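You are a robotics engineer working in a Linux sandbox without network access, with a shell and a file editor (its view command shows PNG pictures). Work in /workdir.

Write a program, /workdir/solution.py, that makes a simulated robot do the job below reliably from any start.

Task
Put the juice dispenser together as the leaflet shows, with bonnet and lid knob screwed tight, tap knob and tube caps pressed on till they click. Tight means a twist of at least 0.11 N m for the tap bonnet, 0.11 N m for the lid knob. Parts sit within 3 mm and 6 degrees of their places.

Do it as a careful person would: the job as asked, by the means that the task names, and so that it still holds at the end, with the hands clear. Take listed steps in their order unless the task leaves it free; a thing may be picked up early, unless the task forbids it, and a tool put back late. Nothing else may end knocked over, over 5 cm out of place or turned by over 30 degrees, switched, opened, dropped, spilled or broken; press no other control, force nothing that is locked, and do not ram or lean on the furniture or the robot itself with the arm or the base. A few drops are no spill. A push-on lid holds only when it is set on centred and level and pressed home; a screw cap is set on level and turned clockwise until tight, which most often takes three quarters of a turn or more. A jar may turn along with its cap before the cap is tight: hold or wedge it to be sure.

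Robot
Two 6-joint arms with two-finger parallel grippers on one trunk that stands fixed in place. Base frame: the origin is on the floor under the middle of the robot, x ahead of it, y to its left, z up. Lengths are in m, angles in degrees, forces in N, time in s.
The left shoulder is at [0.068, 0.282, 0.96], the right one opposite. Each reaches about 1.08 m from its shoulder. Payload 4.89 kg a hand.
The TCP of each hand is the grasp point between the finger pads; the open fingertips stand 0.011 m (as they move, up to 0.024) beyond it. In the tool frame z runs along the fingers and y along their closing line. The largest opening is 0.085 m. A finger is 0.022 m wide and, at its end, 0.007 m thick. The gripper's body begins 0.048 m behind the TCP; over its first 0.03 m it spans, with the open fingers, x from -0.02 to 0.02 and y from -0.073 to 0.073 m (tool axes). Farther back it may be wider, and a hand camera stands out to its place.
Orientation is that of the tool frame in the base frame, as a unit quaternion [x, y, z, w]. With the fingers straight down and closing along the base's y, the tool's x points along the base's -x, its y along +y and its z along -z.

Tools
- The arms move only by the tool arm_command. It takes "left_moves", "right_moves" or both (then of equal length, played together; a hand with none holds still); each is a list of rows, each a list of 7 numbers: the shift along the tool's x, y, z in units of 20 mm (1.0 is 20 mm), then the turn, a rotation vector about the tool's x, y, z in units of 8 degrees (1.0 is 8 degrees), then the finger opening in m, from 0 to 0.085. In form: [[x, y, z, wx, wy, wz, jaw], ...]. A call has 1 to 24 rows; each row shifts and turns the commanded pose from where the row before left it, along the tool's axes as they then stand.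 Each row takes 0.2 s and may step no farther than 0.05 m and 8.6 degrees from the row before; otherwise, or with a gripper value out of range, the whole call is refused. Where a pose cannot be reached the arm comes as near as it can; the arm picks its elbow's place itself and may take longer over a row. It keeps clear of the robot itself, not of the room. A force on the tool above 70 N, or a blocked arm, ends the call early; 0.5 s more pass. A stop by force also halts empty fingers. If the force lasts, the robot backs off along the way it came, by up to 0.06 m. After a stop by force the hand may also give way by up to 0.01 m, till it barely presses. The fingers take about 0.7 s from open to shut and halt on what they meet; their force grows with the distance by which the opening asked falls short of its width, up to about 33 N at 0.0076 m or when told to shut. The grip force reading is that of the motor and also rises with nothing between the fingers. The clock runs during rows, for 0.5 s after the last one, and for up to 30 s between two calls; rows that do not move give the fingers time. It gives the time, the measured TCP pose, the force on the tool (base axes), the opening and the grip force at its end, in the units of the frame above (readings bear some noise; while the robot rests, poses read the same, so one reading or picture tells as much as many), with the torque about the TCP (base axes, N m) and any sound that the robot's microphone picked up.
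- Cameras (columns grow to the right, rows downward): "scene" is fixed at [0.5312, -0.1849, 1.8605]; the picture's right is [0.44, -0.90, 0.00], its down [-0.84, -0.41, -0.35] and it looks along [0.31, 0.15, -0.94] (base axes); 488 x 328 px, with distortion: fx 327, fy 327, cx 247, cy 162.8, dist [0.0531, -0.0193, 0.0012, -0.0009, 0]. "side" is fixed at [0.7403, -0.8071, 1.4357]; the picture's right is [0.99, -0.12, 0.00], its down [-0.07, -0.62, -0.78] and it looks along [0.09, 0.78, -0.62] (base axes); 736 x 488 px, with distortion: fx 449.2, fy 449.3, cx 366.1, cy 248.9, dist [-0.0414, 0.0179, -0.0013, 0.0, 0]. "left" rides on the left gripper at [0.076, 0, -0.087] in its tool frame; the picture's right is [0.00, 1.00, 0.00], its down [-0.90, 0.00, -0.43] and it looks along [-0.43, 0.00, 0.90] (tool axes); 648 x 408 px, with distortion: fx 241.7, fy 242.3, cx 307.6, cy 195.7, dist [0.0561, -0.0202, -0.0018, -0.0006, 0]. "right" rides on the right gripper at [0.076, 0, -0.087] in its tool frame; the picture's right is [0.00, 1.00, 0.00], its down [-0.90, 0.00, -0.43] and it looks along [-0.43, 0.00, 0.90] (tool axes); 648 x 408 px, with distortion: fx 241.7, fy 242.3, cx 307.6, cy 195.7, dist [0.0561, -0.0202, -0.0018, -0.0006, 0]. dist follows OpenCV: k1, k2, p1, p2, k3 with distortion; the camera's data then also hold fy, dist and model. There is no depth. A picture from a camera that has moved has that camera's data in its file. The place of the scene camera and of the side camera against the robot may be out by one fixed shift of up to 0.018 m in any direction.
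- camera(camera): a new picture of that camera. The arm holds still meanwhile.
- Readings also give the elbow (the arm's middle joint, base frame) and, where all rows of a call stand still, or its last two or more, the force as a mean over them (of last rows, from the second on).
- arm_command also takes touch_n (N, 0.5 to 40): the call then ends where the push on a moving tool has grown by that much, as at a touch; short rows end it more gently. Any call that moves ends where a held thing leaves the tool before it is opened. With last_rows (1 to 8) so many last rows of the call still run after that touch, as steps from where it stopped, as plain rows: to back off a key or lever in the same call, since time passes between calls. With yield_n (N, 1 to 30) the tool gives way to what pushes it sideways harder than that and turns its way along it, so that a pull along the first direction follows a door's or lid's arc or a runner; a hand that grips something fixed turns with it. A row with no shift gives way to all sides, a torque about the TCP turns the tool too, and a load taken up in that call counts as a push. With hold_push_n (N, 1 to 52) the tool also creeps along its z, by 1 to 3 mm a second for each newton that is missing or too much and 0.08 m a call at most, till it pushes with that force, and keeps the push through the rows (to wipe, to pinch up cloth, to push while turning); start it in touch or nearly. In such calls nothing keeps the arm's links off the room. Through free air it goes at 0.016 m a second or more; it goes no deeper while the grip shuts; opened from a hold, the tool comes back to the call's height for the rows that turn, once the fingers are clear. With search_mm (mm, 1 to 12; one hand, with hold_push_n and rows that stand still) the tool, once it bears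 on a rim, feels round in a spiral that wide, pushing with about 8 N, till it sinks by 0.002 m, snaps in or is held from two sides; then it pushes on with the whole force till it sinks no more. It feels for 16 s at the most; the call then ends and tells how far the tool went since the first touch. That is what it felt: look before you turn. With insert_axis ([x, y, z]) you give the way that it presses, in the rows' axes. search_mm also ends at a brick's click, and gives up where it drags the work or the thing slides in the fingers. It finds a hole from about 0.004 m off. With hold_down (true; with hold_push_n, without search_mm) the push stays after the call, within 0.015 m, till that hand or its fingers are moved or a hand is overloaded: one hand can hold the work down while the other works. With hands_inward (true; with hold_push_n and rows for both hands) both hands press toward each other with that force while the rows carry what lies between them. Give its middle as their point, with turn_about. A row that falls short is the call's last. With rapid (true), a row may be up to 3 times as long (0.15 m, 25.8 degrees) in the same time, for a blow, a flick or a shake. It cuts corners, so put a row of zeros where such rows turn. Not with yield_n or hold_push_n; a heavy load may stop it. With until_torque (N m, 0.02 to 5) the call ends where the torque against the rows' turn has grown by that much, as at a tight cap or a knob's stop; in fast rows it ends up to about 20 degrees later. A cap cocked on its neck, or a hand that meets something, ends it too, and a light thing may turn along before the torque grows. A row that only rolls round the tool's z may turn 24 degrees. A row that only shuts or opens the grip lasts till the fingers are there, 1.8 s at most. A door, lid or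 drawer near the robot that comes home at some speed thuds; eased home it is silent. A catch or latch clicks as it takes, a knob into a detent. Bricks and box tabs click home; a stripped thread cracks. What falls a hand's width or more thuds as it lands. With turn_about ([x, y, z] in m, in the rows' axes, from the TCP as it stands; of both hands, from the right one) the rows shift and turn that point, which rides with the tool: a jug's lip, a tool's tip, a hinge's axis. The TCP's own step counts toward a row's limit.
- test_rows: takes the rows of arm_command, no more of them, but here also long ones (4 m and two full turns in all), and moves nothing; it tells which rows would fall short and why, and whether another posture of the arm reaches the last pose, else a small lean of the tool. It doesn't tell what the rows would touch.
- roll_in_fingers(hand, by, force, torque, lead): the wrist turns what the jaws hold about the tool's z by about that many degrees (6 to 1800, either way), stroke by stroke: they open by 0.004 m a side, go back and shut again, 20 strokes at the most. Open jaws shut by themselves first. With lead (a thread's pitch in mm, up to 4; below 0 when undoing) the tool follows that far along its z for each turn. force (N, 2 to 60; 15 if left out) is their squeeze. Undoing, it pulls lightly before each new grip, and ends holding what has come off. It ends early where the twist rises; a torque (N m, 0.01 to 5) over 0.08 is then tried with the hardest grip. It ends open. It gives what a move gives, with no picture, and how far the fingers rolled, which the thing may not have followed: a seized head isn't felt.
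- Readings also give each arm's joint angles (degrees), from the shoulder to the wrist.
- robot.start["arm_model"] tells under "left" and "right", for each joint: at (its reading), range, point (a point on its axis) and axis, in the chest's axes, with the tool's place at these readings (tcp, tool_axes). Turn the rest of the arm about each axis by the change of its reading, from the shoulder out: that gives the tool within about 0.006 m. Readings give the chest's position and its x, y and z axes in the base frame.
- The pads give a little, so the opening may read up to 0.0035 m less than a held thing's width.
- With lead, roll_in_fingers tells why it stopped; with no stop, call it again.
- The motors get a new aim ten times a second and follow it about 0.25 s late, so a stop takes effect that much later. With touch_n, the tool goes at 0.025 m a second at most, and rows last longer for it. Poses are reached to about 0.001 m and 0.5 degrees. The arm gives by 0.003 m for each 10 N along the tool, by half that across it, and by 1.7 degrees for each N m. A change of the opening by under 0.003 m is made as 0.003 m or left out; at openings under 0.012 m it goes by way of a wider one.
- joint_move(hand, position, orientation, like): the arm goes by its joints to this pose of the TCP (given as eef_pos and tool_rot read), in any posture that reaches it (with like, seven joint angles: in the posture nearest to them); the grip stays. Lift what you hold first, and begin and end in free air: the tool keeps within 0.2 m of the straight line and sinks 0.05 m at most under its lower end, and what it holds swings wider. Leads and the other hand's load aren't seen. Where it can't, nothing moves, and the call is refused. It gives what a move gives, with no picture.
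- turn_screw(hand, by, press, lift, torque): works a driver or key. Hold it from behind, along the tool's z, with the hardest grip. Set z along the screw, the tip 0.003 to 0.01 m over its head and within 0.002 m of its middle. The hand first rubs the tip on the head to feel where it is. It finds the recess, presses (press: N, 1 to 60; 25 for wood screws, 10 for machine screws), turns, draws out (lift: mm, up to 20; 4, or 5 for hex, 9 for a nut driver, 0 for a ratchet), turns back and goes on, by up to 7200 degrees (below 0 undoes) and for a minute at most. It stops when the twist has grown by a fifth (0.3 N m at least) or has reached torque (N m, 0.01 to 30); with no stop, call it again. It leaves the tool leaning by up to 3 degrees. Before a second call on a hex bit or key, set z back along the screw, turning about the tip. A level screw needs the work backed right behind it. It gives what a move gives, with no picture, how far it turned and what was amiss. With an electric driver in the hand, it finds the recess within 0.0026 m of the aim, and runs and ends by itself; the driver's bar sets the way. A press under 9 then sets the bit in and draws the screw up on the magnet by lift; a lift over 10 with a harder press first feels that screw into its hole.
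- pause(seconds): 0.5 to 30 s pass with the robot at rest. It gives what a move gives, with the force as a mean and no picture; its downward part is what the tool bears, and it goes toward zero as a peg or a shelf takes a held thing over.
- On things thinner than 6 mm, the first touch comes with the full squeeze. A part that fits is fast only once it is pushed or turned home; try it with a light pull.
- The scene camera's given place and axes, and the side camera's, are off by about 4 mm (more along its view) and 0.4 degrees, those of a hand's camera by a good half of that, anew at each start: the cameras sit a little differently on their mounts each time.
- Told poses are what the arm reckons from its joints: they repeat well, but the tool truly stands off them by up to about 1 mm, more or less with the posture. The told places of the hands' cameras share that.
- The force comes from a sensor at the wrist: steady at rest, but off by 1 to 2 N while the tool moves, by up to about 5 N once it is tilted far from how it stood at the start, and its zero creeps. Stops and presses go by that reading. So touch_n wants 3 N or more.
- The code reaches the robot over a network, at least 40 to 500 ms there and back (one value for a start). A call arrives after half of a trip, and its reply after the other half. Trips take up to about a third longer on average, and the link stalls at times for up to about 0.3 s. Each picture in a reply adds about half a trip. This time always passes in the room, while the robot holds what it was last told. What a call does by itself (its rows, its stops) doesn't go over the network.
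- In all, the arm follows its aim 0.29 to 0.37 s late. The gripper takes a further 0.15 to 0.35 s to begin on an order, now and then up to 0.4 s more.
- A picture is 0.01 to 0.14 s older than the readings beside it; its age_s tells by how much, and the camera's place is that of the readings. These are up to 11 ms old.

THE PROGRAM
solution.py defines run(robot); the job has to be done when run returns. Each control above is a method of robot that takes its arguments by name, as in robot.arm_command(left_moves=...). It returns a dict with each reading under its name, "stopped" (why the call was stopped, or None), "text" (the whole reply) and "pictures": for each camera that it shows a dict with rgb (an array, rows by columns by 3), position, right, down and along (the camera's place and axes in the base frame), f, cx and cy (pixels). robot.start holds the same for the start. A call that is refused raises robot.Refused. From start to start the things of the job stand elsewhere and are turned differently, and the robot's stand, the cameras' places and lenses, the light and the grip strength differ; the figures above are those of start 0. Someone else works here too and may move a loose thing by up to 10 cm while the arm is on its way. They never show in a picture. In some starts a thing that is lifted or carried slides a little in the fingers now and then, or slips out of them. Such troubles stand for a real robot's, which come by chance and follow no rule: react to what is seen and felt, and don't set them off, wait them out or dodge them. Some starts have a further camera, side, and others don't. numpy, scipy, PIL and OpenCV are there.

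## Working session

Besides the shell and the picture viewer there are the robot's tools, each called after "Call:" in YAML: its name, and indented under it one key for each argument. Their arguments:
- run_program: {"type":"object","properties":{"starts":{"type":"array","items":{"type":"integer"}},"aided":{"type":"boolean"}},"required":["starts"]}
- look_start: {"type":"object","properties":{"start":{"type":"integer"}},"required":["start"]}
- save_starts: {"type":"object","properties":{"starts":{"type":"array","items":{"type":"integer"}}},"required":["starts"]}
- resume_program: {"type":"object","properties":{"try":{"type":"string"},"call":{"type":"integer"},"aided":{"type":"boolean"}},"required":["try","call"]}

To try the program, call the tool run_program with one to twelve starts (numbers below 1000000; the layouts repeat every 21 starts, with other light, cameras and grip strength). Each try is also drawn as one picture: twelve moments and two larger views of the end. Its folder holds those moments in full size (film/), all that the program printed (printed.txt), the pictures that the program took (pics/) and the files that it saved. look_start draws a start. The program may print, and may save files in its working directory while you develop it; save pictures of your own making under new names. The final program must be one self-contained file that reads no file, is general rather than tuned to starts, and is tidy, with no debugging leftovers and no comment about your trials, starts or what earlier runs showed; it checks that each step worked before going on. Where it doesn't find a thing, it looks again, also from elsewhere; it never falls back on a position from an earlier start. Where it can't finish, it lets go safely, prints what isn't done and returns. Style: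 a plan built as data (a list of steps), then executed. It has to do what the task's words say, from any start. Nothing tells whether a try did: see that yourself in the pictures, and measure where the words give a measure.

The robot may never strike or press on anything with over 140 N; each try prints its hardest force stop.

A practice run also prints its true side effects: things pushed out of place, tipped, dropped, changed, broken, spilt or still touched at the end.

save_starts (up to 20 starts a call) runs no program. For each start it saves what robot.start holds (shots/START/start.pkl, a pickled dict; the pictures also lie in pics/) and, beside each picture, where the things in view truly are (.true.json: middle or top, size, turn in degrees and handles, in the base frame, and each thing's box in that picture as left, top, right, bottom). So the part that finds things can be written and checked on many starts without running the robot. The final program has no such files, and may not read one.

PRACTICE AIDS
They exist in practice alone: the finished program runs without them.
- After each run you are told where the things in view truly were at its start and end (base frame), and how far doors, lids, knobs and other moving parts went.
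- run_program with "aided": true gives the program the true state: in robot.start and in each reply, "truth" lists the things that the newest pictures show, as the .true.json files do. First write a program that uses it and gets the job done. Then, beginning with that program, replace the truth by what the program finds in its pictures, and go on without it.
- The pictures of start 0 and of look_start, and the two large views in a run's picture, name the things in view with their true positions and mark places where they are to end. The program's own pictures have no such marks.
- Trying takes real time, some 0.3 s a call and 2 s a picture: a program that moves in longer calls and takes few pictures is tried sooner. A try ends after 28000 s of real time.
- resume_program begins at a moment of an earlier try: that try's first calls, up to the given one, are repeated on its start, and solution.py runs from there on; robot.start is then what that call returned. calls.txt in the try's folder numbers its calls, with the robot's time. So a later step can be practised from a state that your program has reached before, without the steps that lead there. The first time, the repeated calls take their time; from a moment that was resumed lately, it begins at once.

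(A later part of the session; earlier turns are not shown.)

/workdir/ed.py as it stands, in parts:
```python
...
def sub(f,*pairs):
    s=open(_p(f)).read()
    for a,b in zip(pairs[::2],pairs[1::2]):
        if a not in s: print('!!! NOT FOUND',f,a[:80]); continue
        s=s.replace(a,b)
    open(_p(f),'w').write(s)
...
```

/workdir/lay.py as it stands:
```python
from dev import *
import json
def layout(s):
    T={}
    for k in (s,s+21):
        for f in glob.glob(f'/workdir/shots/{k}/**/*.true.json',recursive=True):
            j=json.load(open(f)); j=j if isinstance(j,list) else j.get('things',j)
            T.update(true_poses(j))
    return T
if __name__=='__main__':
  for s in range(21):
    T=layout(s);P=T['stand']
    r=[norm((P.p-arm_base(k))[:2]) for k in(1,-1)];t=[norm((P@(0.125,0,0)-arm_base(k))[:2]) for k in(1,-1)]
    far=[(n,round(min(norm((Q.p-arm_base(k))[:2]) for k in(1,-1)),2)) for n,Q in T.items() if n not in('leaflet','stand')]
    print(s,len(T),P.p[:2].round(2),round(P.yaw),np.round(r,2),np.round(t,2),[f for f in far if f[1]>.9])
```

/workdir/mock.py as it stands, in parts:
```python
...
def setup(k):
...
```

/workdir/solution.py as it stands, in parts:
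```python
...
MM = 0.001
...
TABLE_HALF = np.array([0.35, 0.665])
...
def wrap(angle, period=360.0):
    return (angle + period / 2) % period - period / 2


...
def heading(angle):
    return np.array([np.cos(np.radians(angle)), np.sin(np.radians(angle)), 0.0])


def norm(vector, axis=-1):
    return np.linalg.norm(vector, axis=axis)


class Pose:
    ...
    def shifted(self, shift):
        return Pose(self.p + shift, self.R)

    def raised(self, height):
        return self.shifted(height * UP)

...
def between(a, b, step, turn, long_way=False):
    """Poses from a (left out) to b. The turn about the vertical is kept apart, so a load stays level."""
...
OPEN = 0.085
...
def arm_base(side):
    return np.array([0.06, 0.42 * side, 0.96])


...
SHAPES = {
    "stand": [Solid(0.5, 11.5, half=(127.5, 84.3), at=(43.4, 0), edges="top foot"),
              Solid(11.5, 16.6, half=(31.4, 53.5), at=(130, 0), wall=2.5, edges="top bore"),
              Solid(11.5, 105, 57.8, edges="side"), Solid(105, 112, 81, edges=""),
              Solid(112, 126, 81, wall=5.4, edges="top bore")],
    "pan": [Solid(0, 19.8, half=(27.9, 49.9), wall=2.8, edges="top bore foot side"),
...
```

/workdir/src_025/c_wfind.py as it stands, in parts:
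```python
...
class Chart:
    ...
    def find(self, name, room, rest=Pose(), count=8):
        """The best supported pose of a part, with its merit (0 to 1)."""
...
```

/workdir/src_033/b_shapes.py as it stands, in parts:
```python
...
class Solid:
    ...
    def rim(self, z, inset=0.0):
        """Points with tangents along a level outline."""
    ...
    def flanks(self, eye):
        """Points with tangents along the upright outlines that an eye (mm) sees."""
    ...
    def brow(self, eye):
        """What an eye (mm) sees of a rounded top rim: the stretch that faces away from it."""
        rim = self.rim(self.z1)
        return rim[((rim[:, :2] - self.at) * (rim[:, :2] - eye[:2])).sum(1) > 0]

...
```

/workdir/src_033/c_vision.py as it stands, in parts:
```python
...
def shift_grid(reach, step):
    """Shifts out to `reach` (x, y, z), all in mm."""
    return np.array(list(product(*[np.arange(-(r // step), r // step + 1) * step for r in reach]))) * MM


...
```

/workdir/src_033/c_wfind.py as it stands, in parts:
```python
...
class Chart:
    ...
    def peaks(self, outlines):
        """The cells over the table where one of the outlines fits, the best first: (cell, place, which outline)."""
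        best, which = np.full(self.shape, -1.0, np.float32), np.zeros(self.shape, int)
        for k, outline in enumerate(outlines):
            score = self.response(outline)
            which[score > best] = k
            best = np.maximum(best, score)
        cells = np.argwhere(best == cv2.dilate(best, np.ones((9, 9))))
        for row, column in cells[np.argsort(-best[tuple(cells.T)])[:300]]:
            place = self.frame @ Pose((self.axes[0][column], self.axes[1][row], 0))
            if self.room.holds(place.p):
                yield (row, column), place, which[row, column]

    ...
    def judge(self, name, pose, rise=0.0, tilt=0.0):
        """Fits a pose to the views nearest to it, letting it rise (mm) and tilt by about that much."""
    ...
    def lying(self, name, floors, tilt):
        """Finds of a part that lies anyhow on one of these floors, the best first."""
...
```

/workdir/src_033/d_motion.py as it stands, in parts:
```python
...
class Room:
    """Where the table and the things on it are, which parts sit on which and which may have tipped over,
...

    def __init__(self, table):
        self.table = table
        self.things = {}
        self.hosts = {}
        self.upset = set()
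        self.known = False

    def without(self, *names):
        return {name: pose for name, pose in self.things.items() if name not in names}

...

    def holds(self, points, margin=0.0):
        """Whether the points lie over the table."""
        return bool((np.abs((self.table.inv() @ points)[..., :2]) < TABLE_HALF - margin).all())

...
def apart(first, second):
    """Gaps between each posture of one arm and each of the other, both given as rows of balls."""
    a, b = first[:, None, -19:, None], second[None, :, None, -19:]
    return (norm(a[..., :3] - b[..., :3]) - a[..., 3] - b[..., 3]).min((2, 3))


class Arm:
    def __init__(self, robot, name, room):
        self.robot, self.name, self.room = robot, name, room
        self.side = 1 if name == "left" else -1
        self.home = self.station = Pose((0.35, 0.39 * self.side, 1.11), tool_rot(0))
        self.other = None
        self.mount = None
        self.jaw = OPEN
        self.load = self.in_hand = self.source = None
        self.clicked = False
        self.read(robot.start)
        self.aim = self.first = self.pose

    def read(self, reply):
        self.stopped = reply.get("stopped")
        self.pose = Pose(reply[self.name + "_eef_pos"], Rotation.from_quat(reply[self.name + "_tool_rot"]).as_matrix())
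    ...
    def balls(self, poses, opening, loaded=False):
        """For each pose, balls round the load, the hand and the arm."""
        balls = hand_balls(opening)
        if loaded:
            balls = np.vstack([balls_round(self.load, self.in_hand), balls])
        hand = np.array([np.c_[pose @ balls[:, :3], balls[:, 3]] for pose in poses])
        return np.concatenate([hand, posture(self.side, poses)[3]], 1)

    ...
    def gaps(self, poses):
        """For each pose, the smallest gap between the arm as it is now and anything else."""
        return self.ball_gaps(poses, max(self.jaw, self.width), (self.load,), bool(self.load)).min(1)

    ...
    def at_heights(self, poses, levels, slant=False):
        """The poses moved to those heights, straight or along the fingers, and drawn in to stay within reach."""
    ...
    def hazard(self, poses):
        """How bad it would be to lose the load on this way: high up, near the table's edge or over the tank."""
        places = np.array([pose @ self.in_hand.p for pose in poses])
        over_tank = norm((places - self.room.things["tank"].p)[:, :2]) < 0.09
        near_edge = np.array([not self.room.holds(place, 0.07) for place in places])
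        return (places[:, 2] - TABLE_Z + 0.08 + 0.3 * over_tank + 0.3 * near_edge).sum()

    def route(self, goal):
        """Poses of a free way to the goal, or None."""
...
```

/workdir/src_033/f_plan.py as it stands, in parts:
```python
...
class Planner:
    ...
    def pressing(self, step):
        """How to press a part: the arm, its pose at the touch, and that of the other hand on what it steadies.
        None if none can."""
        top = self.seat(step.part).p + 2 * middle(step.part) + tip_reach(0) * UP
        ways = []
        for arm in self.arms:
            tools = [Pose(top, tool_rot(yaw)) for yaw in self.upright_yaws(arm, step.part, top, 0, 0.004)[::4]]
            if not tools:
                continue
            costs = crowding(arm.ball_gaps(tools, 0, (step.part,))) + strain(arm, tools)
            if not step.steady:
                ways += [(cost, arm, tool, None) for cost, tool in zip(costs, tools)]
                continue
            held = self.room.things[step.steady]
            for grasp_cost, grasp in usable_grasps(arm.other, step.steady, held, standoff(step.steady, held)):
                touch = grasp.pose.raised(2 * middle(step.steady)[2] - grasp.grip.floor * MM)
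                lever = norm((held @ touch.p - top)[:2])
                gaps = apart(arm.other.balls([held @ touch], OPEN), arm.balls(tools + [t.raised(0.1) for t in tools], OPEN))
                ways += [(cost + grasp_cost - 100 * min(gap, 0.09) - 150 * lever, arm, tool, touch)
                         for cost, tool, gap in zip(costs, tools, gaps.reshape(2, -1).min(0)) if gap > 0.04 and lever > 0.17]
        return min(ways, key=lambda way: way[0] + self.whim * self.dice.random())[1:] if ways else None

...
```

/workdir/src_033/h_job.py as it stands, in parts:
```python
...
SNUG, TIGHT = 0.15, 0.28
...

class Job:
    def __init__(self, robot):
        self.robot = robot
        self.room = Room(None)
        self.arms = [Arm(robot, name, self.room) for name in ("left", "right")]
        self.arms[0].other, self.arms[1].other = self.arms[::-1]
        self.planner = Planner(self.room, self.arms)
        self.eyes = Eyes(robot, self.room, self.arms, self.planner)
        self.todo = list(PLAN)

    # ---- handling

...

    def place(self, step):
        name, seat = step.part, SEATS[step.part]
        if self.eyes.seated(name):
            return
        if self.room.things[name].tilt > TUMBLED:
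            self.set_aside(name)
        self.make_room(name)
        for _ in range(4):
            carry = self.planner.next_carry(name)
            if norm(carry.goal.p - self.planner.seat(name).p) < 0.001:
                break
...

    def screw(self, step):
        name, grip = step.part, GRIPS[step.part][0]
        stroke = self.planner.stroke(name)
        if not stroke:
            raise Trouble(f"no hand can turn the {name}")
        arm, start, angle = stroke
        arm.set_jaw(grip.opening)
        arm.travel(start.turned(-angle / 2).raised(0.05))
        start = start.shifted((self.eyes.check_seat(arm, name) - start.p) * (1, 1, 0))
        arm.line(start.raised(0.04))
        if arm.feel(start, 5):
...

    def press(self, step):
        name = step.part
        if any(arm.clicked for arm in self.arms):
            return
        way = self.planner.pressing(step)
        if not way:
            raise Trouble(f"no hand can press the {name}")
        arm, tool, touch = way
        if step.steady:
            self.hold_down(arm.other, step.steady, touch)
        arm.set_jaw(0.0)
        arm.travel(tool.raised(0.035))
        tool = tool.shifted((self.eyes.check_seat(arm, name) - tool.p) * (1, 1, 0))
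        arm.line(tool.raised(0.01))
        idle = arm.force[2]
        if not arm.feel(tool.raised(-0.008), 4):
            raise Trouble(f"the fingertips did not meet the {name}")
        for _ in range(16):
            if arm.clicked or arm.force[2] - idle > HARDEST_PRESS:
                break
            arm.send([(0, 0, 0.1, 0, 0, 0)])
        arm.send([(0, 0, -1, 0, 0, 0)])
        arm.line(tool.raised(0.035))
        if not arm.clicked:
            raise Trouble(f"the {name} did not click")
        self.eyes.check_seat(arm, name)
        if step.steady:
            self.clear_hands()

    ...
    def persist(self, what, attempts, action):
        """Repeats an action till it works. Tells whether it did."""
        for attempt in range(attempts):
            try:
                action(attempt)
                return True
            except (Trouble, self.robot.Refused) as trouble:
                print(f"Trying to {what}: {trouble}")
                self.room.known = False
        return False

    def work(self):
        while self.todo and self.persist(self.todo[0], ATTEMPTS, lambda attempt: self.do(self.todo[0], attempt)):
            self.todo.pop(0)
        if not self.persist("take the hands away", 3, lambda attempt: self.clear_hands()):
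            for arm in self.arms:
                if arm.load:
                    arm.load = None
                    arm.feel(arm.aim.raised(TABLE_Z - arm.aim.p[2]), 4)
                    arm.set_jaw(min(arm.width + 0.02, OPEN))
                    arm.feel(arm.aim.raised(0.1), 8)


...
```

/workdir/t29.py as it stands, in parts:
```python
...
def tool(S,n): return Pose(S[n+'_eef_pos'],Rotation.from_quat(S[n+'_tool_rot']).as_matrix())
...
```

```bash
cd /workdir; grep -n "Room(" *.py | grep -v solution; sed -n 1,200p mock.py | cut -c1-220; for n in 242 477 908 1072 1114 1347 1454 1456 1460 1472 1572 1671 1686 1706 1708 1780 2043; do sed -n "${n}p" solution.py; done
```

```text
t11.py:10:    room=Room(Pose(*e['table']));room.things['leaflet']=e['things']['leaflet'];t0=time.time()
t12.py:3:room=Room(Pose(*e['table']));room.things['leaflet']=e['things']['leaflet']
t13.py:12:    room=Room(Pose(*L[ks[0]]['table']));room.things=L[ks[0]]['things']
t14.py:11:        V=[view(L[k],L[k]['m']) for k in ks];room=Room(None);room.things={n:P}
t16.py:10:    room=Room(Pose(*e['table']));room.things={m:Pose(*p) for m,p in e['things'].items()};room.hosts=e['hosts']
t24.py:8:    room=Room(Pose(*e['table']));room.things['leaflet']=e['things']['leaflet']
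t27.py:9:        a=types.SimpleNamespace(load='lid knob',pose=T,in_hand=T.inv()@Pose(*e['things']['lid knob']));E=Eyes(None,Room(None),None,None)
t3.py:11:    tb=find_table(V+[view(D[0])]);room=Room(tb);C=Chart(V,tb,TABLE_HALF+0.03);C.log=[];out=f[-11:-9]+' tb %s %d '%(tb.p[:2].round(2),tb.yaw)
t31.py:11:    room=Room(None);arm=types.SimpleNamespace(load=n,pose=v.tool,width=e['width'],in_hand=v.tool.inv()@Pose(*e['things'][n]));t0=time.time()
t6.py:3:    def __init__(s,e): s.room=Room(Pose(*e['table']));s.room.things=dict(e['things']);s.room.hosts=e['hosts']
t8.py:17:    T=true_poses(RAW.values());room=Room(Pose(*S[0]['table']))
t9.py:15:        room=Room(Pose(*e['table']));room.things=dict(e['things']);room.hosts=dict(e['hosts']);pl=Planner(room,[]);E=Eyes(None,room,[],pl)
from lay import *
import multiprocessing as mp, traceback
TB=pickle.load(open('v/tables.pkl','rb'))
class Refused(Exception): pass
class Bot:
    Refused=Refused
    def __init__(s,k): s.start=pickle.load(open(f'shots/{k}/start.pkl','rb'))
def send(s,rows,**o):
    for r in rows:
        assert norm(np.array(r[:3]))*.02<=.05 and norm(np.array(r[3:]))*8<=8.6,r
        s.aim=s.aim@Pose(0.02*np.array(r[:3]),rot(8*np.array(r[3:])))
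        if posture(s.side,[s.aim])[0][0]<-0.001: OUT.append('SHORT')
        TIME[0]+=max(.2,norm(np.array(r[:3]))*.8*('touch_n' in o))
    assert len(rows)<=24;TIME[0]+=.8
    s.pose=s.aim;s.stopped='t' if 'until_torque' in o else None;s.torque=np.array([0,0,1.0*('hold_push_n' in o)])
    if rows[0]==(0,0,0.1,0,0,0): s.clicked=True
    if s.load: s.room.things[s.load]=s.pose@s.in_hand
    s.width=s.jaw or (CUR[0]*MM if s is CUR[1] else 0)
    return s.stopped
def feel(s,goal,force,step=.005):
    s.follow(between(s.aim,goal.raised(.006) if step==.0015 else goal,step,8),touch_n=1);return force==4 and not s.load and not s.jaw
Arm.send=send;Arm.feel=feel;Arm.look=Arm.picture=lambda s:None
Eyes.spot=Eyes.locate=Eyes.watch=lambda *a:0
Eyes.spot_load=lambda *a:(0,0)
def check_seat(s,a,n,screwed=False): s.room.things[n]=s.planner.seat(n);s.seated(n);return s.room.things[n].p
Eyes.check_seat=check_seat
def inspect(s,n,g): OUT.append('v%d'%len(s.close_views(n)));return Find(g,1,1)
Eyes.inspect=inspect
CUR=[0,None];OUT=[];TIME=[0]
t0=Job.take;s0=Job.screw;p0=Job.pick;si=Planner.site;pr=Planner.pressing
def take(s,a,n,g): CUR[:]=g.grip.width,a;return t0(s,a,n,g)
def screw(s,st): k=s.planner.stroke(st.part);CUR[:]=GRIPS[st.part][0].width,k[0];OUT.append('scr%d'%k[2]);return s0(s,st)
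def pick(s,n,c): OUT.append('%s%s:%s%.0f/%d%s'%('' if c.goal.p[2]>.745 and c.goal.tilt<1 else '*',n[:1]+n[-3:],c.arm.name[0].upper(),c.cost,c.put.lean,'[%.0f>%.0f]'%(s.room.things[n].tilt,c.goal.tilt) if s.room.things[n]
def site(s,st): w,m=si(s,st);OUT.append('site%s%s'%((w[-1].p-w[0].p)[:2].round(2),m)) if len(w)>1 or m else 0;return w,m
Job.take=take;Job.screw=screw;Job.pick=pick;Planner.site=site
if os.environ.get('WHY'):
    for nm in('holds','stroke','pressing'):
        def w(s,*a,f=getattr(Planner,nm),nm=nm):
            r=f(s,*a)
            if not r: OUT.append('no-%s(%s@%s)'%(nm,a[0],s.room.things['stand'].p[:2].round(2)))
            return r
        setattr(Planner,nm,w)
tr0=Arm.travel
def travel(s,goal):
    try: tr0(s,goal)
    except Trouble:
        pickle.dump(dict(things={n:(p.p,p.R) for n,p in s.room.things.items()},table=(s.room.table.p,s.room.table.R),arm=s.name,arms=[(a.aim.p,a.aim.R) for a in (s,s.other)],goal=(goal.p,goal.R),jaw=s.jaw,width=s.width,l
Arm.travel=travel
def setup(k):
    job=Job(Bot(k%21));T=layout(k%21);tb=Pose(*TB[k%21])
    T.setdefault('leaflet',Pose(*pickle.load(open('v/leaflets.pkl','rb'))[k%21]))
    job.room.table=tb;job.room.things=T;job.room.known=True
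    rng=np.random.default_rng(k)
    if k>=21:
        G=upright(*tb.p)@upright(*rng.uniform(-.03,.03,2),0,rng.uniform(-5,5))@upright(*tb.p).inv();job.room.table=G@tb
        for n in T: T[n]=G@T[n]
    for n in BIG_PARTS+SMALL_PARTS:
        if n not in T: T[n]=T['stand'];T[n]=next(chain.from_iterable(job.planner.free_places(n,[Pose()])))
        for _ in range(20*(k>=21)):
            P=T[n].shifted((*rng.uniform(-.06,.06,2),0)).turned(rng.uniform(-1,1)*(25 if n=='stand' else 180));b=balls_round(n,P)
            if job.room.clearance(b,('table',n)).min()>.025 and job.room.holds(b[:,:3],.02): T[n]=P;break
    return job,rng
def tumble(job,n,rng):
    R=job.room
    for _ in range(50*(len(rests(n))>1)):
        at=R.things[n].p+rng.uniform(0,1)*(R.things['stand'].p-R.things[n].p)+(*rng.normal(0,.04,2),0)
        P=upright(*at,rng.uniform(0,360))@rests(n)[rng.integers(1,len(rests(n)))];b=balls_round(n,P)
        if R.clearance(b,('table',n)).min()>.0 and R.holds(b[:,:3],.01): R.things[n]=P;break
def one(k):
    del OUT[:];TIME[0]=0;t=time.time();job,rng=setup(k)
    try:
        while job.todo:
            st=job.todo[0]
            if st.action=='place' and rng.random()<float(os.environ.get('TUMBLE',0)): tumble(job,st.part,rng)
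            try: job.planner.centring(st.part) if st.action=='centre' else job.do(st,0)
            except Trouble as e:
                P=job.room.things[st.part]
                OUT.append('\n   FAIL %s: %s (reach %s tilt %.0f gap %.0f)'%(st,e,[round(norm((P.p-arm_base(s))[:2]),2).item() for s in (1,-1)],P.tilt,job.room.clearance(balls_round(st.part,P),('table',st.part)).min()/MM
                if st.action!='place': break
                for a in job.arms: a.load=None;a.aim=a.pose=a.home
                check_seat(job.eyes,0,st.part)
            job.todo.pop(0)
        job.clear_hands()
    except Exception: OUT.append(traceback.format_exc())
    return '%d %.0fs/%.0f '%(k,time.time()-t,TIME[0])+' '.join(o for o in OUT if not os.environ.get('BRIEF') or o[0] in '\nTS*v' or o[:4]=='site')
if __name__=='__main__':
  cv2.setNumThreads(1)
  with mp.Pool(2) as p:
    for o in p.imap(one,eval(sys.argv[1])): print(o,flush=True)
        makers = {"top": lambda: self.rim(self.z1), "brow": lambda: self.brow(eye / MM), "foot": lambda: self.rim(self.z0),
        offset = steps[best[1]] + np.clip(0.125 * (before - after) / np.minimum(before - 2 * here + after, -1e-9), -1, 1)
        inside = any(norm(other.p - pose.p) < (0.075 if part == "tank" else 0.012) for part, other in self.without(*skip).items())
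        stops = [start, *self.at_heights([start] * len(up) + track + [goal] * len(down), [*up, *levels, *down], slant), goal]
        ways = [between(self.aim, self.aim.shifted(shift).raised(0.03), 0.01, 8) for shift in shift_grid((50, 50, 0), 50)]
        others = sorted(room.without(name, "stand", "leaflet", *room.hosts), key=lambda other: norm(room.things[other].p - pose.p))
                gaps = apart(arm.other.balls([held @ touch], OPEN), arm.balls(tools + [t.raised(0.1) for t in tools], OPEN))
                         for cost, tool, gap in zip(costs, tools, gaps.reshape(2, -1).min(0)) if gap > 0.04 and lever > 0.17]
        """The arm that can best put its fingers left and right of a part on the tap, and that pose in the stand's frame."""
        """The loose parts that have to be moved first if the stand is slid along these poses and the steps are done there.
            earlier = [view for view, things in self.overviews if name in things and norm(things[name].p - pose.p) < 0.005]
        return max(finds, key=lambda find: find.evidence + chart.judge(name, find.pose).evidence).pose if finds else None
            k = next((k for k in np.argsort(costs + flatness * ways[:, 2])[:6] if options[k][0].route(options[k][1])), None)
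        finds = [chart.judge(name, guess, 3, 3), *chart.lying(name, np.arange(0, level + 0.013 - lowest, 0.006), 24)[:3]]
        best = max((chart.judge(name, find.pose @ side, 3, 3) for find in finds for side in sides), key=lambda find: find.evidence)
PECKS = [[(max(k - 1, 0) ** 0.5 * spread * MM * heading(137.5 * k + 500 * spread), wrap(11.5 * k, 30)) for k in range(10)]
        """Takes out the play that the tank has in the stand's notch, by narrowing the fingers round a part of the tap."""
```

```bash
cd /workdir; export OMP_NUM_THREADS=1; python3 - <<'E'
from ed import *
sub('b_shapes.py','''        makers = {"top": lambda: self.rim(self.z1), "brow": lambda: self.brow(eye / MM), "foot": lambda: self.rim(self.z0),
                  "bore": lambda: self.rim(self.z1, self.wall), "side": lambda: self.flanks(eye / MM)}
''','''        makers = {"top": lambda: self.rim(self.z1), "bore": lambda: self.rim(self.z1, self.wall),
                  "foot": lambda: self.rim(self.z0), "brow": lambda: self.brow(eye / MM),
                  "side": lambda: self.flanks(eye / MM)}
''')
sub('c_vision.py','''        offset = steps[best[1]] + np.clip(0.125 * (before - after) / np.minimum(before - 2 * here + after, -1e-9), -1, 1)
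''','''        curvature = np.minimum(before - 2 * here + after, -1e-9)
        offset = steps[best[1]] + np.clip(0.125 * (before - after) / curvature, -1, 1)
''')
sub('d_motion.py','''        inside = any(norm(other.p - pose.p) < (0.075 if part == "tank" else 0.012) for part, other in self.without(*skip).items())
''','''        inside = any(norm(other.p - pose.p) < (0.075 if part == "tank" else 0.012)
                     for part, other in self.without(*skip).items())
''','''        stops = [start, *self.at_heights([start] * len(up) + track + [goal] * len(down), [*up, *levels, *down], slant), goal]
''','''        lifted = self.at_heights([start] * len(up) + track + [goal] * len(down), [*up, *levels, *down], slant)
        stops = [start, *lifted, goal]
''','''        ways = [between(self.aim, self.aim.shifted(shift).raised(0.03), 0.01, 8) for shift in shift_grid((50, 50, 0), 50)]
''','''        goals = [self.aim.shifted(shift).raised(0.03) for shift in shift_grid((50, 50, 0), 50)]
        ways = [between(self.aim, goal, 0.01, 8) for goal in goals]
''','''    def __init__(self, table):
        self.table = table
''','''    def __init__(self):
        self.table = None
''','''class Arm:
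    def __init__''','''class Arm:
    """One arm: its readings, its moves and what it holds.

    `aim` is its commanded pose, `station` where the other arm has to reckon with it, `load` the part that it holds,
    `in_hand` that part's pose in the tool frame and `source` where it was taken from.
    """

    def __init__''','''    def holds(self, points, margin=0.0):
        """Whether the points lie over the table."""
''','''    def over_table(self, points, margin=0.0):
''','self.room.holds(place, 0.07)','self.room.over_table(place, 0.07)')
sub('c_wfind.py','self.room.holds(place.p)','self.room.over_table(place.p)')
sub('f_plan.py','''        others = sorted(room.without(name, "stand", "leaflet", *room.hosts), key=lambda other: norm(room.things[other].p - pose.p))
''','''        loose = room.without(name, "stand", "leaflet", *room.hosts)
        others = sorted(loose, key=lambda other: norm(loose[other].p - pose.p))
''','''            held = self.room.things[step.steady]
''','''            held = self.room.things[step.steady]
            presser = arm.balls(tools + [tool.raised(0.1) for tool in tools], OPEN)
''','''                gaps = apart(arm.other.balls([held @ touch], OPEN), arm.balls(tools + [t.raised(0.1) for t in tools], OPEN))
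''','''                gaps = apart(arm.other.balls([held @ touch], OPEN), presser).reshape(2, -1).min(0)
''','zip(costs, tools, gaps.reshape(2, -1).min(0))','zip(costs, tools, gaps)',
'''"""The arm that can best put its fingers left and right of a part on the tap, and that pose in the stand's frame."""''',
'''"""The arm and its pose (in the stand's frame) with the fingers left and right of a part on the tap."""''',
'''"""The loose parts that have to be moved first if the stand is slid along these poses and the steps are done there.
''','''"""The loose parts to be moved first if the stand is slid along these poses and the steps are done there.
''')
sub('g_eyes.py','''            earlier = [view for view, things in self.overviews if name in things and norm(things[name].p - pose.p) < 0.005]
''','''            earlier = [view for view, things in self.overviews
                       if name in things and norm(things[name].p - pose.p) < 0.005]
''','''        return max(finds, key=lambda find: find.evidence + chart.judge(name, find.pose).evidence).pose if finds else None
''','''        best = max(finds, key=lambda find: find.evidence + chart.judge(name, find.pose).evidence, default=None)
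        return best and best.pose
''','''            k = next((k for k in np.argsort(costs + flatness * ways[:, 2])[:6] if options[k][0].route(options[k][1])), None)
''','''            ranking = np.argsort(costs + flatness * ways[:, 2])
            k = next((k for k in ranking[:6] if options[k][0].route(options[k][1])), None)
''','''        finds = [chart.judge(name, guess, 3, 3), *chart.lying(name, np.arange(0, level + 0.013 - lowest, 0.006), 24)[:3]]
''','''        floors = np.arange(0, level + 0.013 - lowest, 0.006)
        finds = [chart.judge(name, guess, 3, 3), *chart.lying(name, floors, 24)[:3]]
''','''        best = max((chart.judge(name, find.pose @ side, 3, 3) for find in finds for side in sides), key=lambda find: find.evidence)
''','''        finds = [chart.judge(name, find.pose @ side, 3, 3) for find in finds for side in sides]
        best = max(finds, key=lambda find: find.evidence)
''')
sub('h_job.py','''PECKS = [[(max(k - 1, 0) ** 0.5 * spread * MM * heading(137.5 * k + 500 * spread), wrap(11.5 * k, 30)) for k in range(10)]
         for spread in (0.42, 0.55, 0.48, 0.8)]
SNUG, TIGHT''','''PECKS = [[(max(k - 1, 0) ** 0.5 * spread * MM * heading(137.5 * k + 500 * spread), wrap(11.5 * k, 30))
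          for k in range(10)] for spread in (0.42, 0.55, 0.48, 0.8)]
# Twists (N m) at which quick turning ends, and at which a part counts as tight.
SNUG, TIGHT''','Room(None)','Room()','''class Job:
    def __init__''','''class Job:
    """Carries out the plan step by step."""

    def __init__''','''    def place(self, step):
''','''    def place(self, step):
        """Brings a part to its seat, by way of another place on the table if need be, and sets it in."""
''','''    def screw(self, step):
''','''    def screw(self, step):
        """Turns a part clockwise, stroke by stroke, till it is tight."""
''','''    def press(self, step):
''','''    def press(self, step):
        """Pushes on a part with shut fingertips till it clicks, unless it did so as it was set on."""
''','''        """Repeats an action till it works. Tells whether it did."""
''','''        """Repeats an action till it works. Tells whether it did.

        A picture or a plan with nothing in it to compute with counts as a trouble like any other.
        """
''','except (Trouble, self.robot.Refused) as trouble','except (Trouble, self.robot.Refused, ValueError, cv2.error) as trouble',
'''    def work(self):
''','''    def work(self):
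        """Does as many steps as it can, and ends with empty hands."""
''')
E
sed -i 's/room\.holds(/room.over_table(/; s/R\.holds(/R.over_table(/' mock.py
./build.sh; python3 unused.py; cat dev.py | head -20; grep -n "room.holds" solution.py; BRIEF=1 timeout 560 python3 mock.py "[0,4,9,15]+list(range(21,41))" 2>&1 | tail -60
```

```text
local find_leaflet {'score'}
def run
long lines [(2066, 122)]
import glob,pickle,time,sys,os
from PIL import Image, ImageDraw
for f in sorted(glob.glob('/workdir/src/[a-w]_*.py'))+['/workdir/src/x_dev.py']:
    exec(compile(open(f).read(),f,'exec'))
def dataset(path):
    log=pickle.load(open(path,'rb'))
    for e in log: e['pic']['rgb']=cv2.imdecode(e['pic']['rgb'],1)
    return log
DATA=sorted(glob.glob('/workdir/runs/*/data.pkl'))
def overlay(items,out,cols=6,size=264,gamma=.75,pad=8):
    """items: (view, pixels, label)"""
    M=Image.new('RGB',(cols*size,size*((len(items)+cols-1)//cols)))
    for k,(v,uv,label) in enumerate(items):
        lo=np.maximum(uv.min(0),0);hi=np.minimum(uv.max(0),v.rgb.shape[1::-1]);c=(lo+hi)/2;r=(hi-lo).max()/2+pad
        s=size/2/r;A=np.array([[-s,0,size/2+s*c[0]],[0,-s,size/2+s*c[1]]])
        im=cv2.warpAffine((255*(np.clip(v.rgb,0,255)/255)**gamma).astype(np.uint8),A,(size,size),flags=cv2.INTER_CUBIC)
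        for u in uv@A[:,:2].T+A[:,2]: cv2.circle(im,(int(u[0]*8),int(u[1]*8)),5,(255,0,255),-1,cv2.LINE_AA,3)
        cv2.putText(im,label,(3,12),0,.4,(0,0,255));M.paste(Image.fromarray(im),((k%cols)*size,(k//cols)*size))
    M.save(out)

0 45s/784 site[-0.08  0.17]['tank', 'bonnet', 'tap knob'] *tank:L0/0 *bnet:R0/0 *tnob:R0/0 *llid:R10/0 *lnob:R7/0
4 30s/795 site[-0.2   0.12]['pan', 'tank', 'bonnet'] *ppan:R0/0 *tank:L0/0 *bnet:R0/0 *ppan:R12/0 *bnet:R12/0
9 28s/873 site[-0.07 -0.05]['pan', 'grate', 'lid'] *ppan:R0/0 *gate:R0/0 *llid:R0/0 *tnob:L20/40 *iube:L19/20 *iser:L13/0 *icap:L16/0 *icap:L13/0
15 40s/749 site[-0.05  0.12]['infuser cap'] *icap:R0/0 *iube:L26/50 *llid:R7/0 *lnob:R6/0
21 49s/772 site[-0.13  0.19]['tank', 'bonnet', 'tap knob'] *tank:L0/0 *bnet:R0/0 *tnob:R0/0 *iube:L18/20 *lnob:R6/0
22 12s/644 *icap:L20/30 *icap:L12/0
23 17s/730 site[-0.06 -0.06]['pan', 'lid'] *ppan:R0/0 *llid:R3/10 *llid:R9/10 *lnob:R6/0
24 10s/597 *llid:R6/0
25 35s/828 site[-0.18  0.12]['pan', 'tank', 'ice tube', 'bonnet'] *ppan:R0/0 *tank:L0/0 *iube:L0/0 *bnet:L0/0 *ppan:R13/0 *gate:R13/0 *bnet:R11/0
26 13s/640 *llid:R6/0 *lnob:R6/0
27 33s/817 site[-0.05 -0.03]['lid'] *llid:R0/0 *tank:L8/0 *pger:L18/40 *iube:R28/50 *iser:L14/0 *icap:L16/0
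28 26s/750 site[-0.11 -0.02]['pan', 'tap knob'] *ppan:R0/0 *tnob:R0/0 *iube:L17/10 *iser:L19/20 *icap:L12/0
29 18s/693 site[-0.06 -0.07]['plunger', 'lid'] *pger:L0/0 *llid:R3/10 *lnob:R6/0
30 131s/5 
   FAIL position the stand: there is no place where both arms can work on the stand (reach [0.92, 0.9] tilt 0 gap 47)
31 24s/685 site[-0.13  0.01]['ice cap'] *icap:R0/0 *iube:L13/0 *iser:L23/40
32 26s/635 site[-0.02  0.02][] *pger:L16/30
33 37s/711 site[-0.11  0.  ]['ice cap'] *icap:L0/0 *llid:R11/10 *lnob:R14/30
34 33s/700 site[-0.08  0.  ]['pan', 'tap knob'] *ppan:R0/0 *tnob:R0/0 *ppan:R106/0 *ppan:R106/0 *ppan:R106/0 *ppan:R106/0 
   FAIL place the pan: the pan cannot be brought to its seat (reach [1.13, 0.65] tilt 0 gap 79)
35 33s/730 site[-0.07  0.  ]['tank', 'bonnet', 'tap knob'] *tank:L0/0 *bnet:L0/0 *tnob:R0/0 *tnob:R11/0
36 37s/714 site[ 0.   -0.07]['pan', 'plunger'] *ppan:L3/10 *pger:R0/0 *tank:L7/0 *iube:L22/30
37 71s/5 
   FAIL position the stand: there is no place where both arms can work on the stand (reach [0.98, 0.86] tilt 0 gap 31)
38 20s/723 *pger:L18/40 *iser:L13/0 *icap:L12/0 *icap:L12/0
39 32s/843 site[-0.03 -0.07]['pan', 'lid'] *ppan:R0/0 *llid:R0/0 *tank:L7/0 *iube:L23/40 *iser:L18/20 *icap:L12/0 *icap:L12/0
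40 22s/774 site[-0.06 -0.01]['lid knob'] *lnob:R0/0 *tank:L7/0 *iser:L13/0 *icap:L12/0 *lnob:L6/0
```

```bash
cd /workdir; export OMP_NUM_THREADS=1; sed -n 2066p solution.py; cat > top.py <<'E'
# plan view of mock layouts
import sys
from mock import *
def draw(job,label,extra=()):
    S=420;im=np.full((S,620,3),255,np.uint8);px=lambda p:np.int32(np.c_[310-np.reshape(p,(-1,3))[:,1]*380,S-(np.reshape(p,(-1,3))[:,0]-.35)*380])
    R=job.room;cv2.polylines(im,[px(R.table@np.c_[TABLE_HALF*[(1,1),(-1,1),(-1,-1),(1,-1)],np.zeros(4)])],1,(150,100,0))
    for s in (1,-1):
        for r in (.87,.926): cv2.polylines(im,[px(np.array([arm_base(s)+r*heading(a) for a in range(-90,90)]))],0,(200,200,255))
    for n,P in [*R.things.items(),*extra]:
        for so in SHAPES[n]: cv2.polylines(im,[cv2.convexHull(px(P@(np.vstack([so.rim(so.z0),so.rim(so.z1)])[:,:3]*MM)))],1,(0,0,0))
        cv2.putText(im,n,tuple(px(P.p)[0]+(8,0)),0,.35,(200,0,0))
    cv2.putText(im,label,(5,15),0,.5,(0,0,0));return im
if __name__=='__main__':
    I=[draw(setup(k)[0],str(k)) for k in eval(sys.argv[1])];I+=[I[0]*0]*(len(I)%2)
    Image.fromarray(np.vstack([np.hstack(I[i:i+2]) for i in range(0,len(I),2)])).save('v/a.png')
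E
python3 top.py "[30,9,34,13,37,16]"; WHY=1 timeout 500 python3 mock.py "[30,37]" | cut -c1-2500
```

```text
        """Takes out the play that the tank has in the stand's notch, by narrowing the fingers round a part of the tap."""
30 124s/5 no-holds(tap knob@[ 0.83 -0.06]) no-pressing(press the ice cap@[ 0.83 -0.06]) no-holds(tap knob@[ 0.84 -0.09]) no-holds(infuser@[ 0.84 -0.09]) no-holds(tap knob@[ 0.82 -0.11]) no-holds(tap knob@[ 0.87 -0.03]) no-holds(tap knob@[ 0.87 -0.03]) no-holds(tap knob@[ 0.87 -0.03]) no-holds(tap knob@[ 0.87 -0.03]) no-holds(tap knob@[ 0.87 -0.03]) no-holds(tap knob@[ 0.87 -0.03]) no-holds(tap knob@[ 0.87 -0.03]) no-holds(tap knob@[ 0.87 -0.03]) no-holds(tap knob@[ 0.87 -0.03]) no-holds(tap knob@[ 0.87 -0.03]) no-holds(tap knob@[ 0.87 -0.03]) no-holds(tap knob@[ 0.86 -0.11]) no-holds(infuser@[ 0.86 -0.11]) no-holds(tap knob@[ 0.84 -0.03]) no-pressing(press the ice cap@[ 0.84 -0.03]) no-holds(tap knob@[ 0.86 -0.07]) no-holds(infuser@[ 0.86 -0.07]) no-holds(tap knob@[ 0.84 -0.13]) no-holds(infuser@[ 0.84 -0.13]) no-holds(tap knob@[ 0.81 -0.14]) no-holds(tap knob@[ 0.87 -0.03]) no-holds(tap knob@[ 0.87 -0.03]) no-holds(tap knob@[ 0.87 -0.03]) no-holds(tap knob@[ 0.87 -0.03]) no-holds(tap knob@[ 0.87 -0.03]) no-holds(tap knob@[ 0.87 -0.03]) no-holds(tap knob@[ 0.87 -0.03]) no-holds(tap knob@[ 0.87 -0.03]) no-holds(tap knob@[ 0.87 -0.03]) no-holds(tap knob@[ 0.87 -0.03]) no-holds(tap knob@[ 0.87 -0.03]) no-holds(tap knob@[ 0.88 -0.09]) no-holds(infuser@[ 0.88 -0.09]) no-holds(tap knob@[ 0.88 -0.13]) no-pressing(press the tap knob@[ 0.88 -0.13]) no-holds(tap knob@[ 0.8  -0.17]) no-holds(tap knob@[ 0.87 -0.03]) no-holds(tap knob@[ 0.87 -0.03]) no-holds(tap knob@[ 0.87 -0.03]) no-holds(tap knob@[ 0.87 -0.03]) no-holds(tap knob@[ 0.87 -0.03]) no-holds(tap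 knob@[ 0.87 -0.03]) no-holds(tap knob@[ 0.87 -0.03]) no-holds(tap knob@[ 0.87 -0.03]) no-holds(tap knob@[ 0.87 -0.03]) no-holds(tap knob@[ 0.87 -0.03]) no-holds(tap knob@[ 0.87 -0.03]) no-holds(tap knob@[ 0.83 -0.16]) no-holds(tap knob@[ 0.87 -0.03]) no-holds(tap knob@[ 0.87 -0.03]) no-holds(tap knob@[ 0.87 -0.03]) no-holds(tap knob@[ 0.87 -0.03]) no-holds(tap knob@[ 0.87 -0.03]) no-holds(tap knob@[ 0.87 -0.03]) no-holds(tap knob@[ 0.87 -0.03]) no-holds(tap knob@[ 0.87 -0.03]) no-holds(tap knob@[ 0.87 -0.03]) no-holds(tap knob@[ 0.87 -0.03]) no-holds(tap knob@[ 0.87 -0.03]) no-holds(tap knob@[0.86 0.03]) no-pressing(press the ice cap@[0.86 0.03]) no-holds(tap knob@[ 0.86 -0.15]) no-pressing(press the tap knob@[ 0.86 -0.15]) no-holds(tap knob@[0.87 0.06]) no-holds(ice tube@[0.87 0.06]) no-holds(tap knob@[0.88 0.09]) no-holds(ice tube@[0.88 0.09]) no-holds(tap knob@[ 0.79 -0.2 ]) no-holds(tap knob@[ 0.87 -0.03]) no-
   FAIL position the stand: there is no place where both arms can work on the stand (reach [0.92, 0.9] tilt 0 gap 47)
37 73s/5 no-holds(tank@[ 0.87 -0.13]) no-pressing(press the tap knob@[ 0.87 -0.13]) no-holds(tank@[ 0.85 -0.1 ]) no-holds(infuser@[ 0.85 -0.1 ]) no-holds(tank@[ 0.84 -0.13]) no-stroke(lid knob@[ 0.84 -0.13]) no-holds(tank@[ 0.86 -0.15]) no-pressing(press the tap knob@[ 0.86 -0.15]) no-holds(tank@[ 0.88 -0.1 ]) no-pressing(press the tap knob@[ 0.88 -0.1 ]) no-holds(tank@[ 0.84 -0.17]) no-pressing(press the tap knob@[ 0.84 -0.17]) no-holds(tank@[ 0.86 -0.07]) no-holds(infuser@[ 0.86 -0.07]) no-holds(tank@[ 0.89 -0.16]) no-pressing(press the tap knob@[ 0.89 -0.16]) no-holds(tank@[ 0.87 -0.18]) no-pressing(press the tap knob@[ 0.87 -0.18]) no-holds(tank@[ 0.83 -0.2 ]) no-pressing(press the tap knob@[ 0.83 -0.2 ]) no-holds(infuser@[ 0.86 -0.04]) no-holds(tank@[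 0.86 -0.21]) no-pressing(press the tap knob@[ 0.86 -0.21]) no-holds(tank@[ 0.82 -0.23]) no-pressing(press the tap knob@[ 0.82 -0.23]) no-holds(tank@[ 0.81 -0.26]) no-pressing(press the tap knob@[ 0.81 -0.26]) no-holds(ice tube@[0.89 0.1 ]) no-pressing(press the tap knob@[0.9  0.13]) no-holds(ice tube@[0.88 0.07]) no-holds(tank@[ 0.82 -0.15]) no-holds(tank@[ 0.87 -0.13]) no-holds(tank@[ 0.87 -0.13]) no-holds(tank@[ 0.87 -0.13]) no-holds(tank@[ 0.87 -0.13]) no-holds(tank@[ 0.87 -0.13]) no-holds(tank@[ 0.87 -0.13]) no-holds(tank@[ 0.87 -0.13]) no-holds(tank@[ 0.87 -0.13]) no-holds(tank@[ 0.87 -0.13]) no-holds(tank@[ 0.87 -0.13]) no-holds(tank@[ 0.87 -0.13]) no-holds(tank@[ 0.83 -0.08]) no-holds(infuser@[ 0.83 -0.08]) no-holds(tank@[ 0.81 -0.18]) no-holds(tank@[ 0.87 -0.13]) no-holds(tank@[ 0.87 -0.13]) no-holds(tank@[ 0.87 -0.13]) no-holds(tank@[ 0.87 -0.13]) no-holds(tank@[ 0.87 -0.13]) no-holds(tank@[ 0.87 -0.13]) no-holds(tank@[ 0.87 -0.13]) no-holds(tank@[ 0.87 -0.13]) no-holds(tank@[ 0.87 -0.13]) no-holds(tank@[ 0.87 -0.13]) no-holds(tank@[ 0.87 -0.13]) no-holds(tank@[ 0.82 -0.11]) no-holds(tank@[ 0.87 -0.13]) no-holds(tank@[ 0.87 -0.13]) no-holds(tank@[ 0.87 -0.13]) no-holds(tank@[ 0.87 -0.13]) no-holds(tank@[ 0.87 -0.13]) no-holds(tank@[ 0.87 -0.13]) no-holds(tank@[ 0.87 -0.13]) no-holds(tank@[ 0.87 -0.13]) no-holds(tank@[ 0.87 -0.13]) no-holds(tank@[ 0.87 -0.13]) no-holds(tank@[ 0.87 -0.13]) no-pressing(press the ice cap@[ 0.85 -0.01]) no-pressing(press the ice cap@[0.86 0.03]) no-holds(tank@[ 0.8  -0.21]) no-holds(tank@[ 0.87 -0.13]) no-holds(tank@[ 0.87 -0.13]) no-holds(tank@[ 0.87 -0.13]) no-holds(tank@[ 0.87 -0.13]) no-holds(tank@[ 0.87 -0.13]) no-holds(tank@[ 0.87 -0.13]) no-holds(tank@[ 0.87 -
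   FAIL position the stand: there is no place where both arms can work on the stand (reach [0.98, 0.86] tilt 0 gap 31)
```

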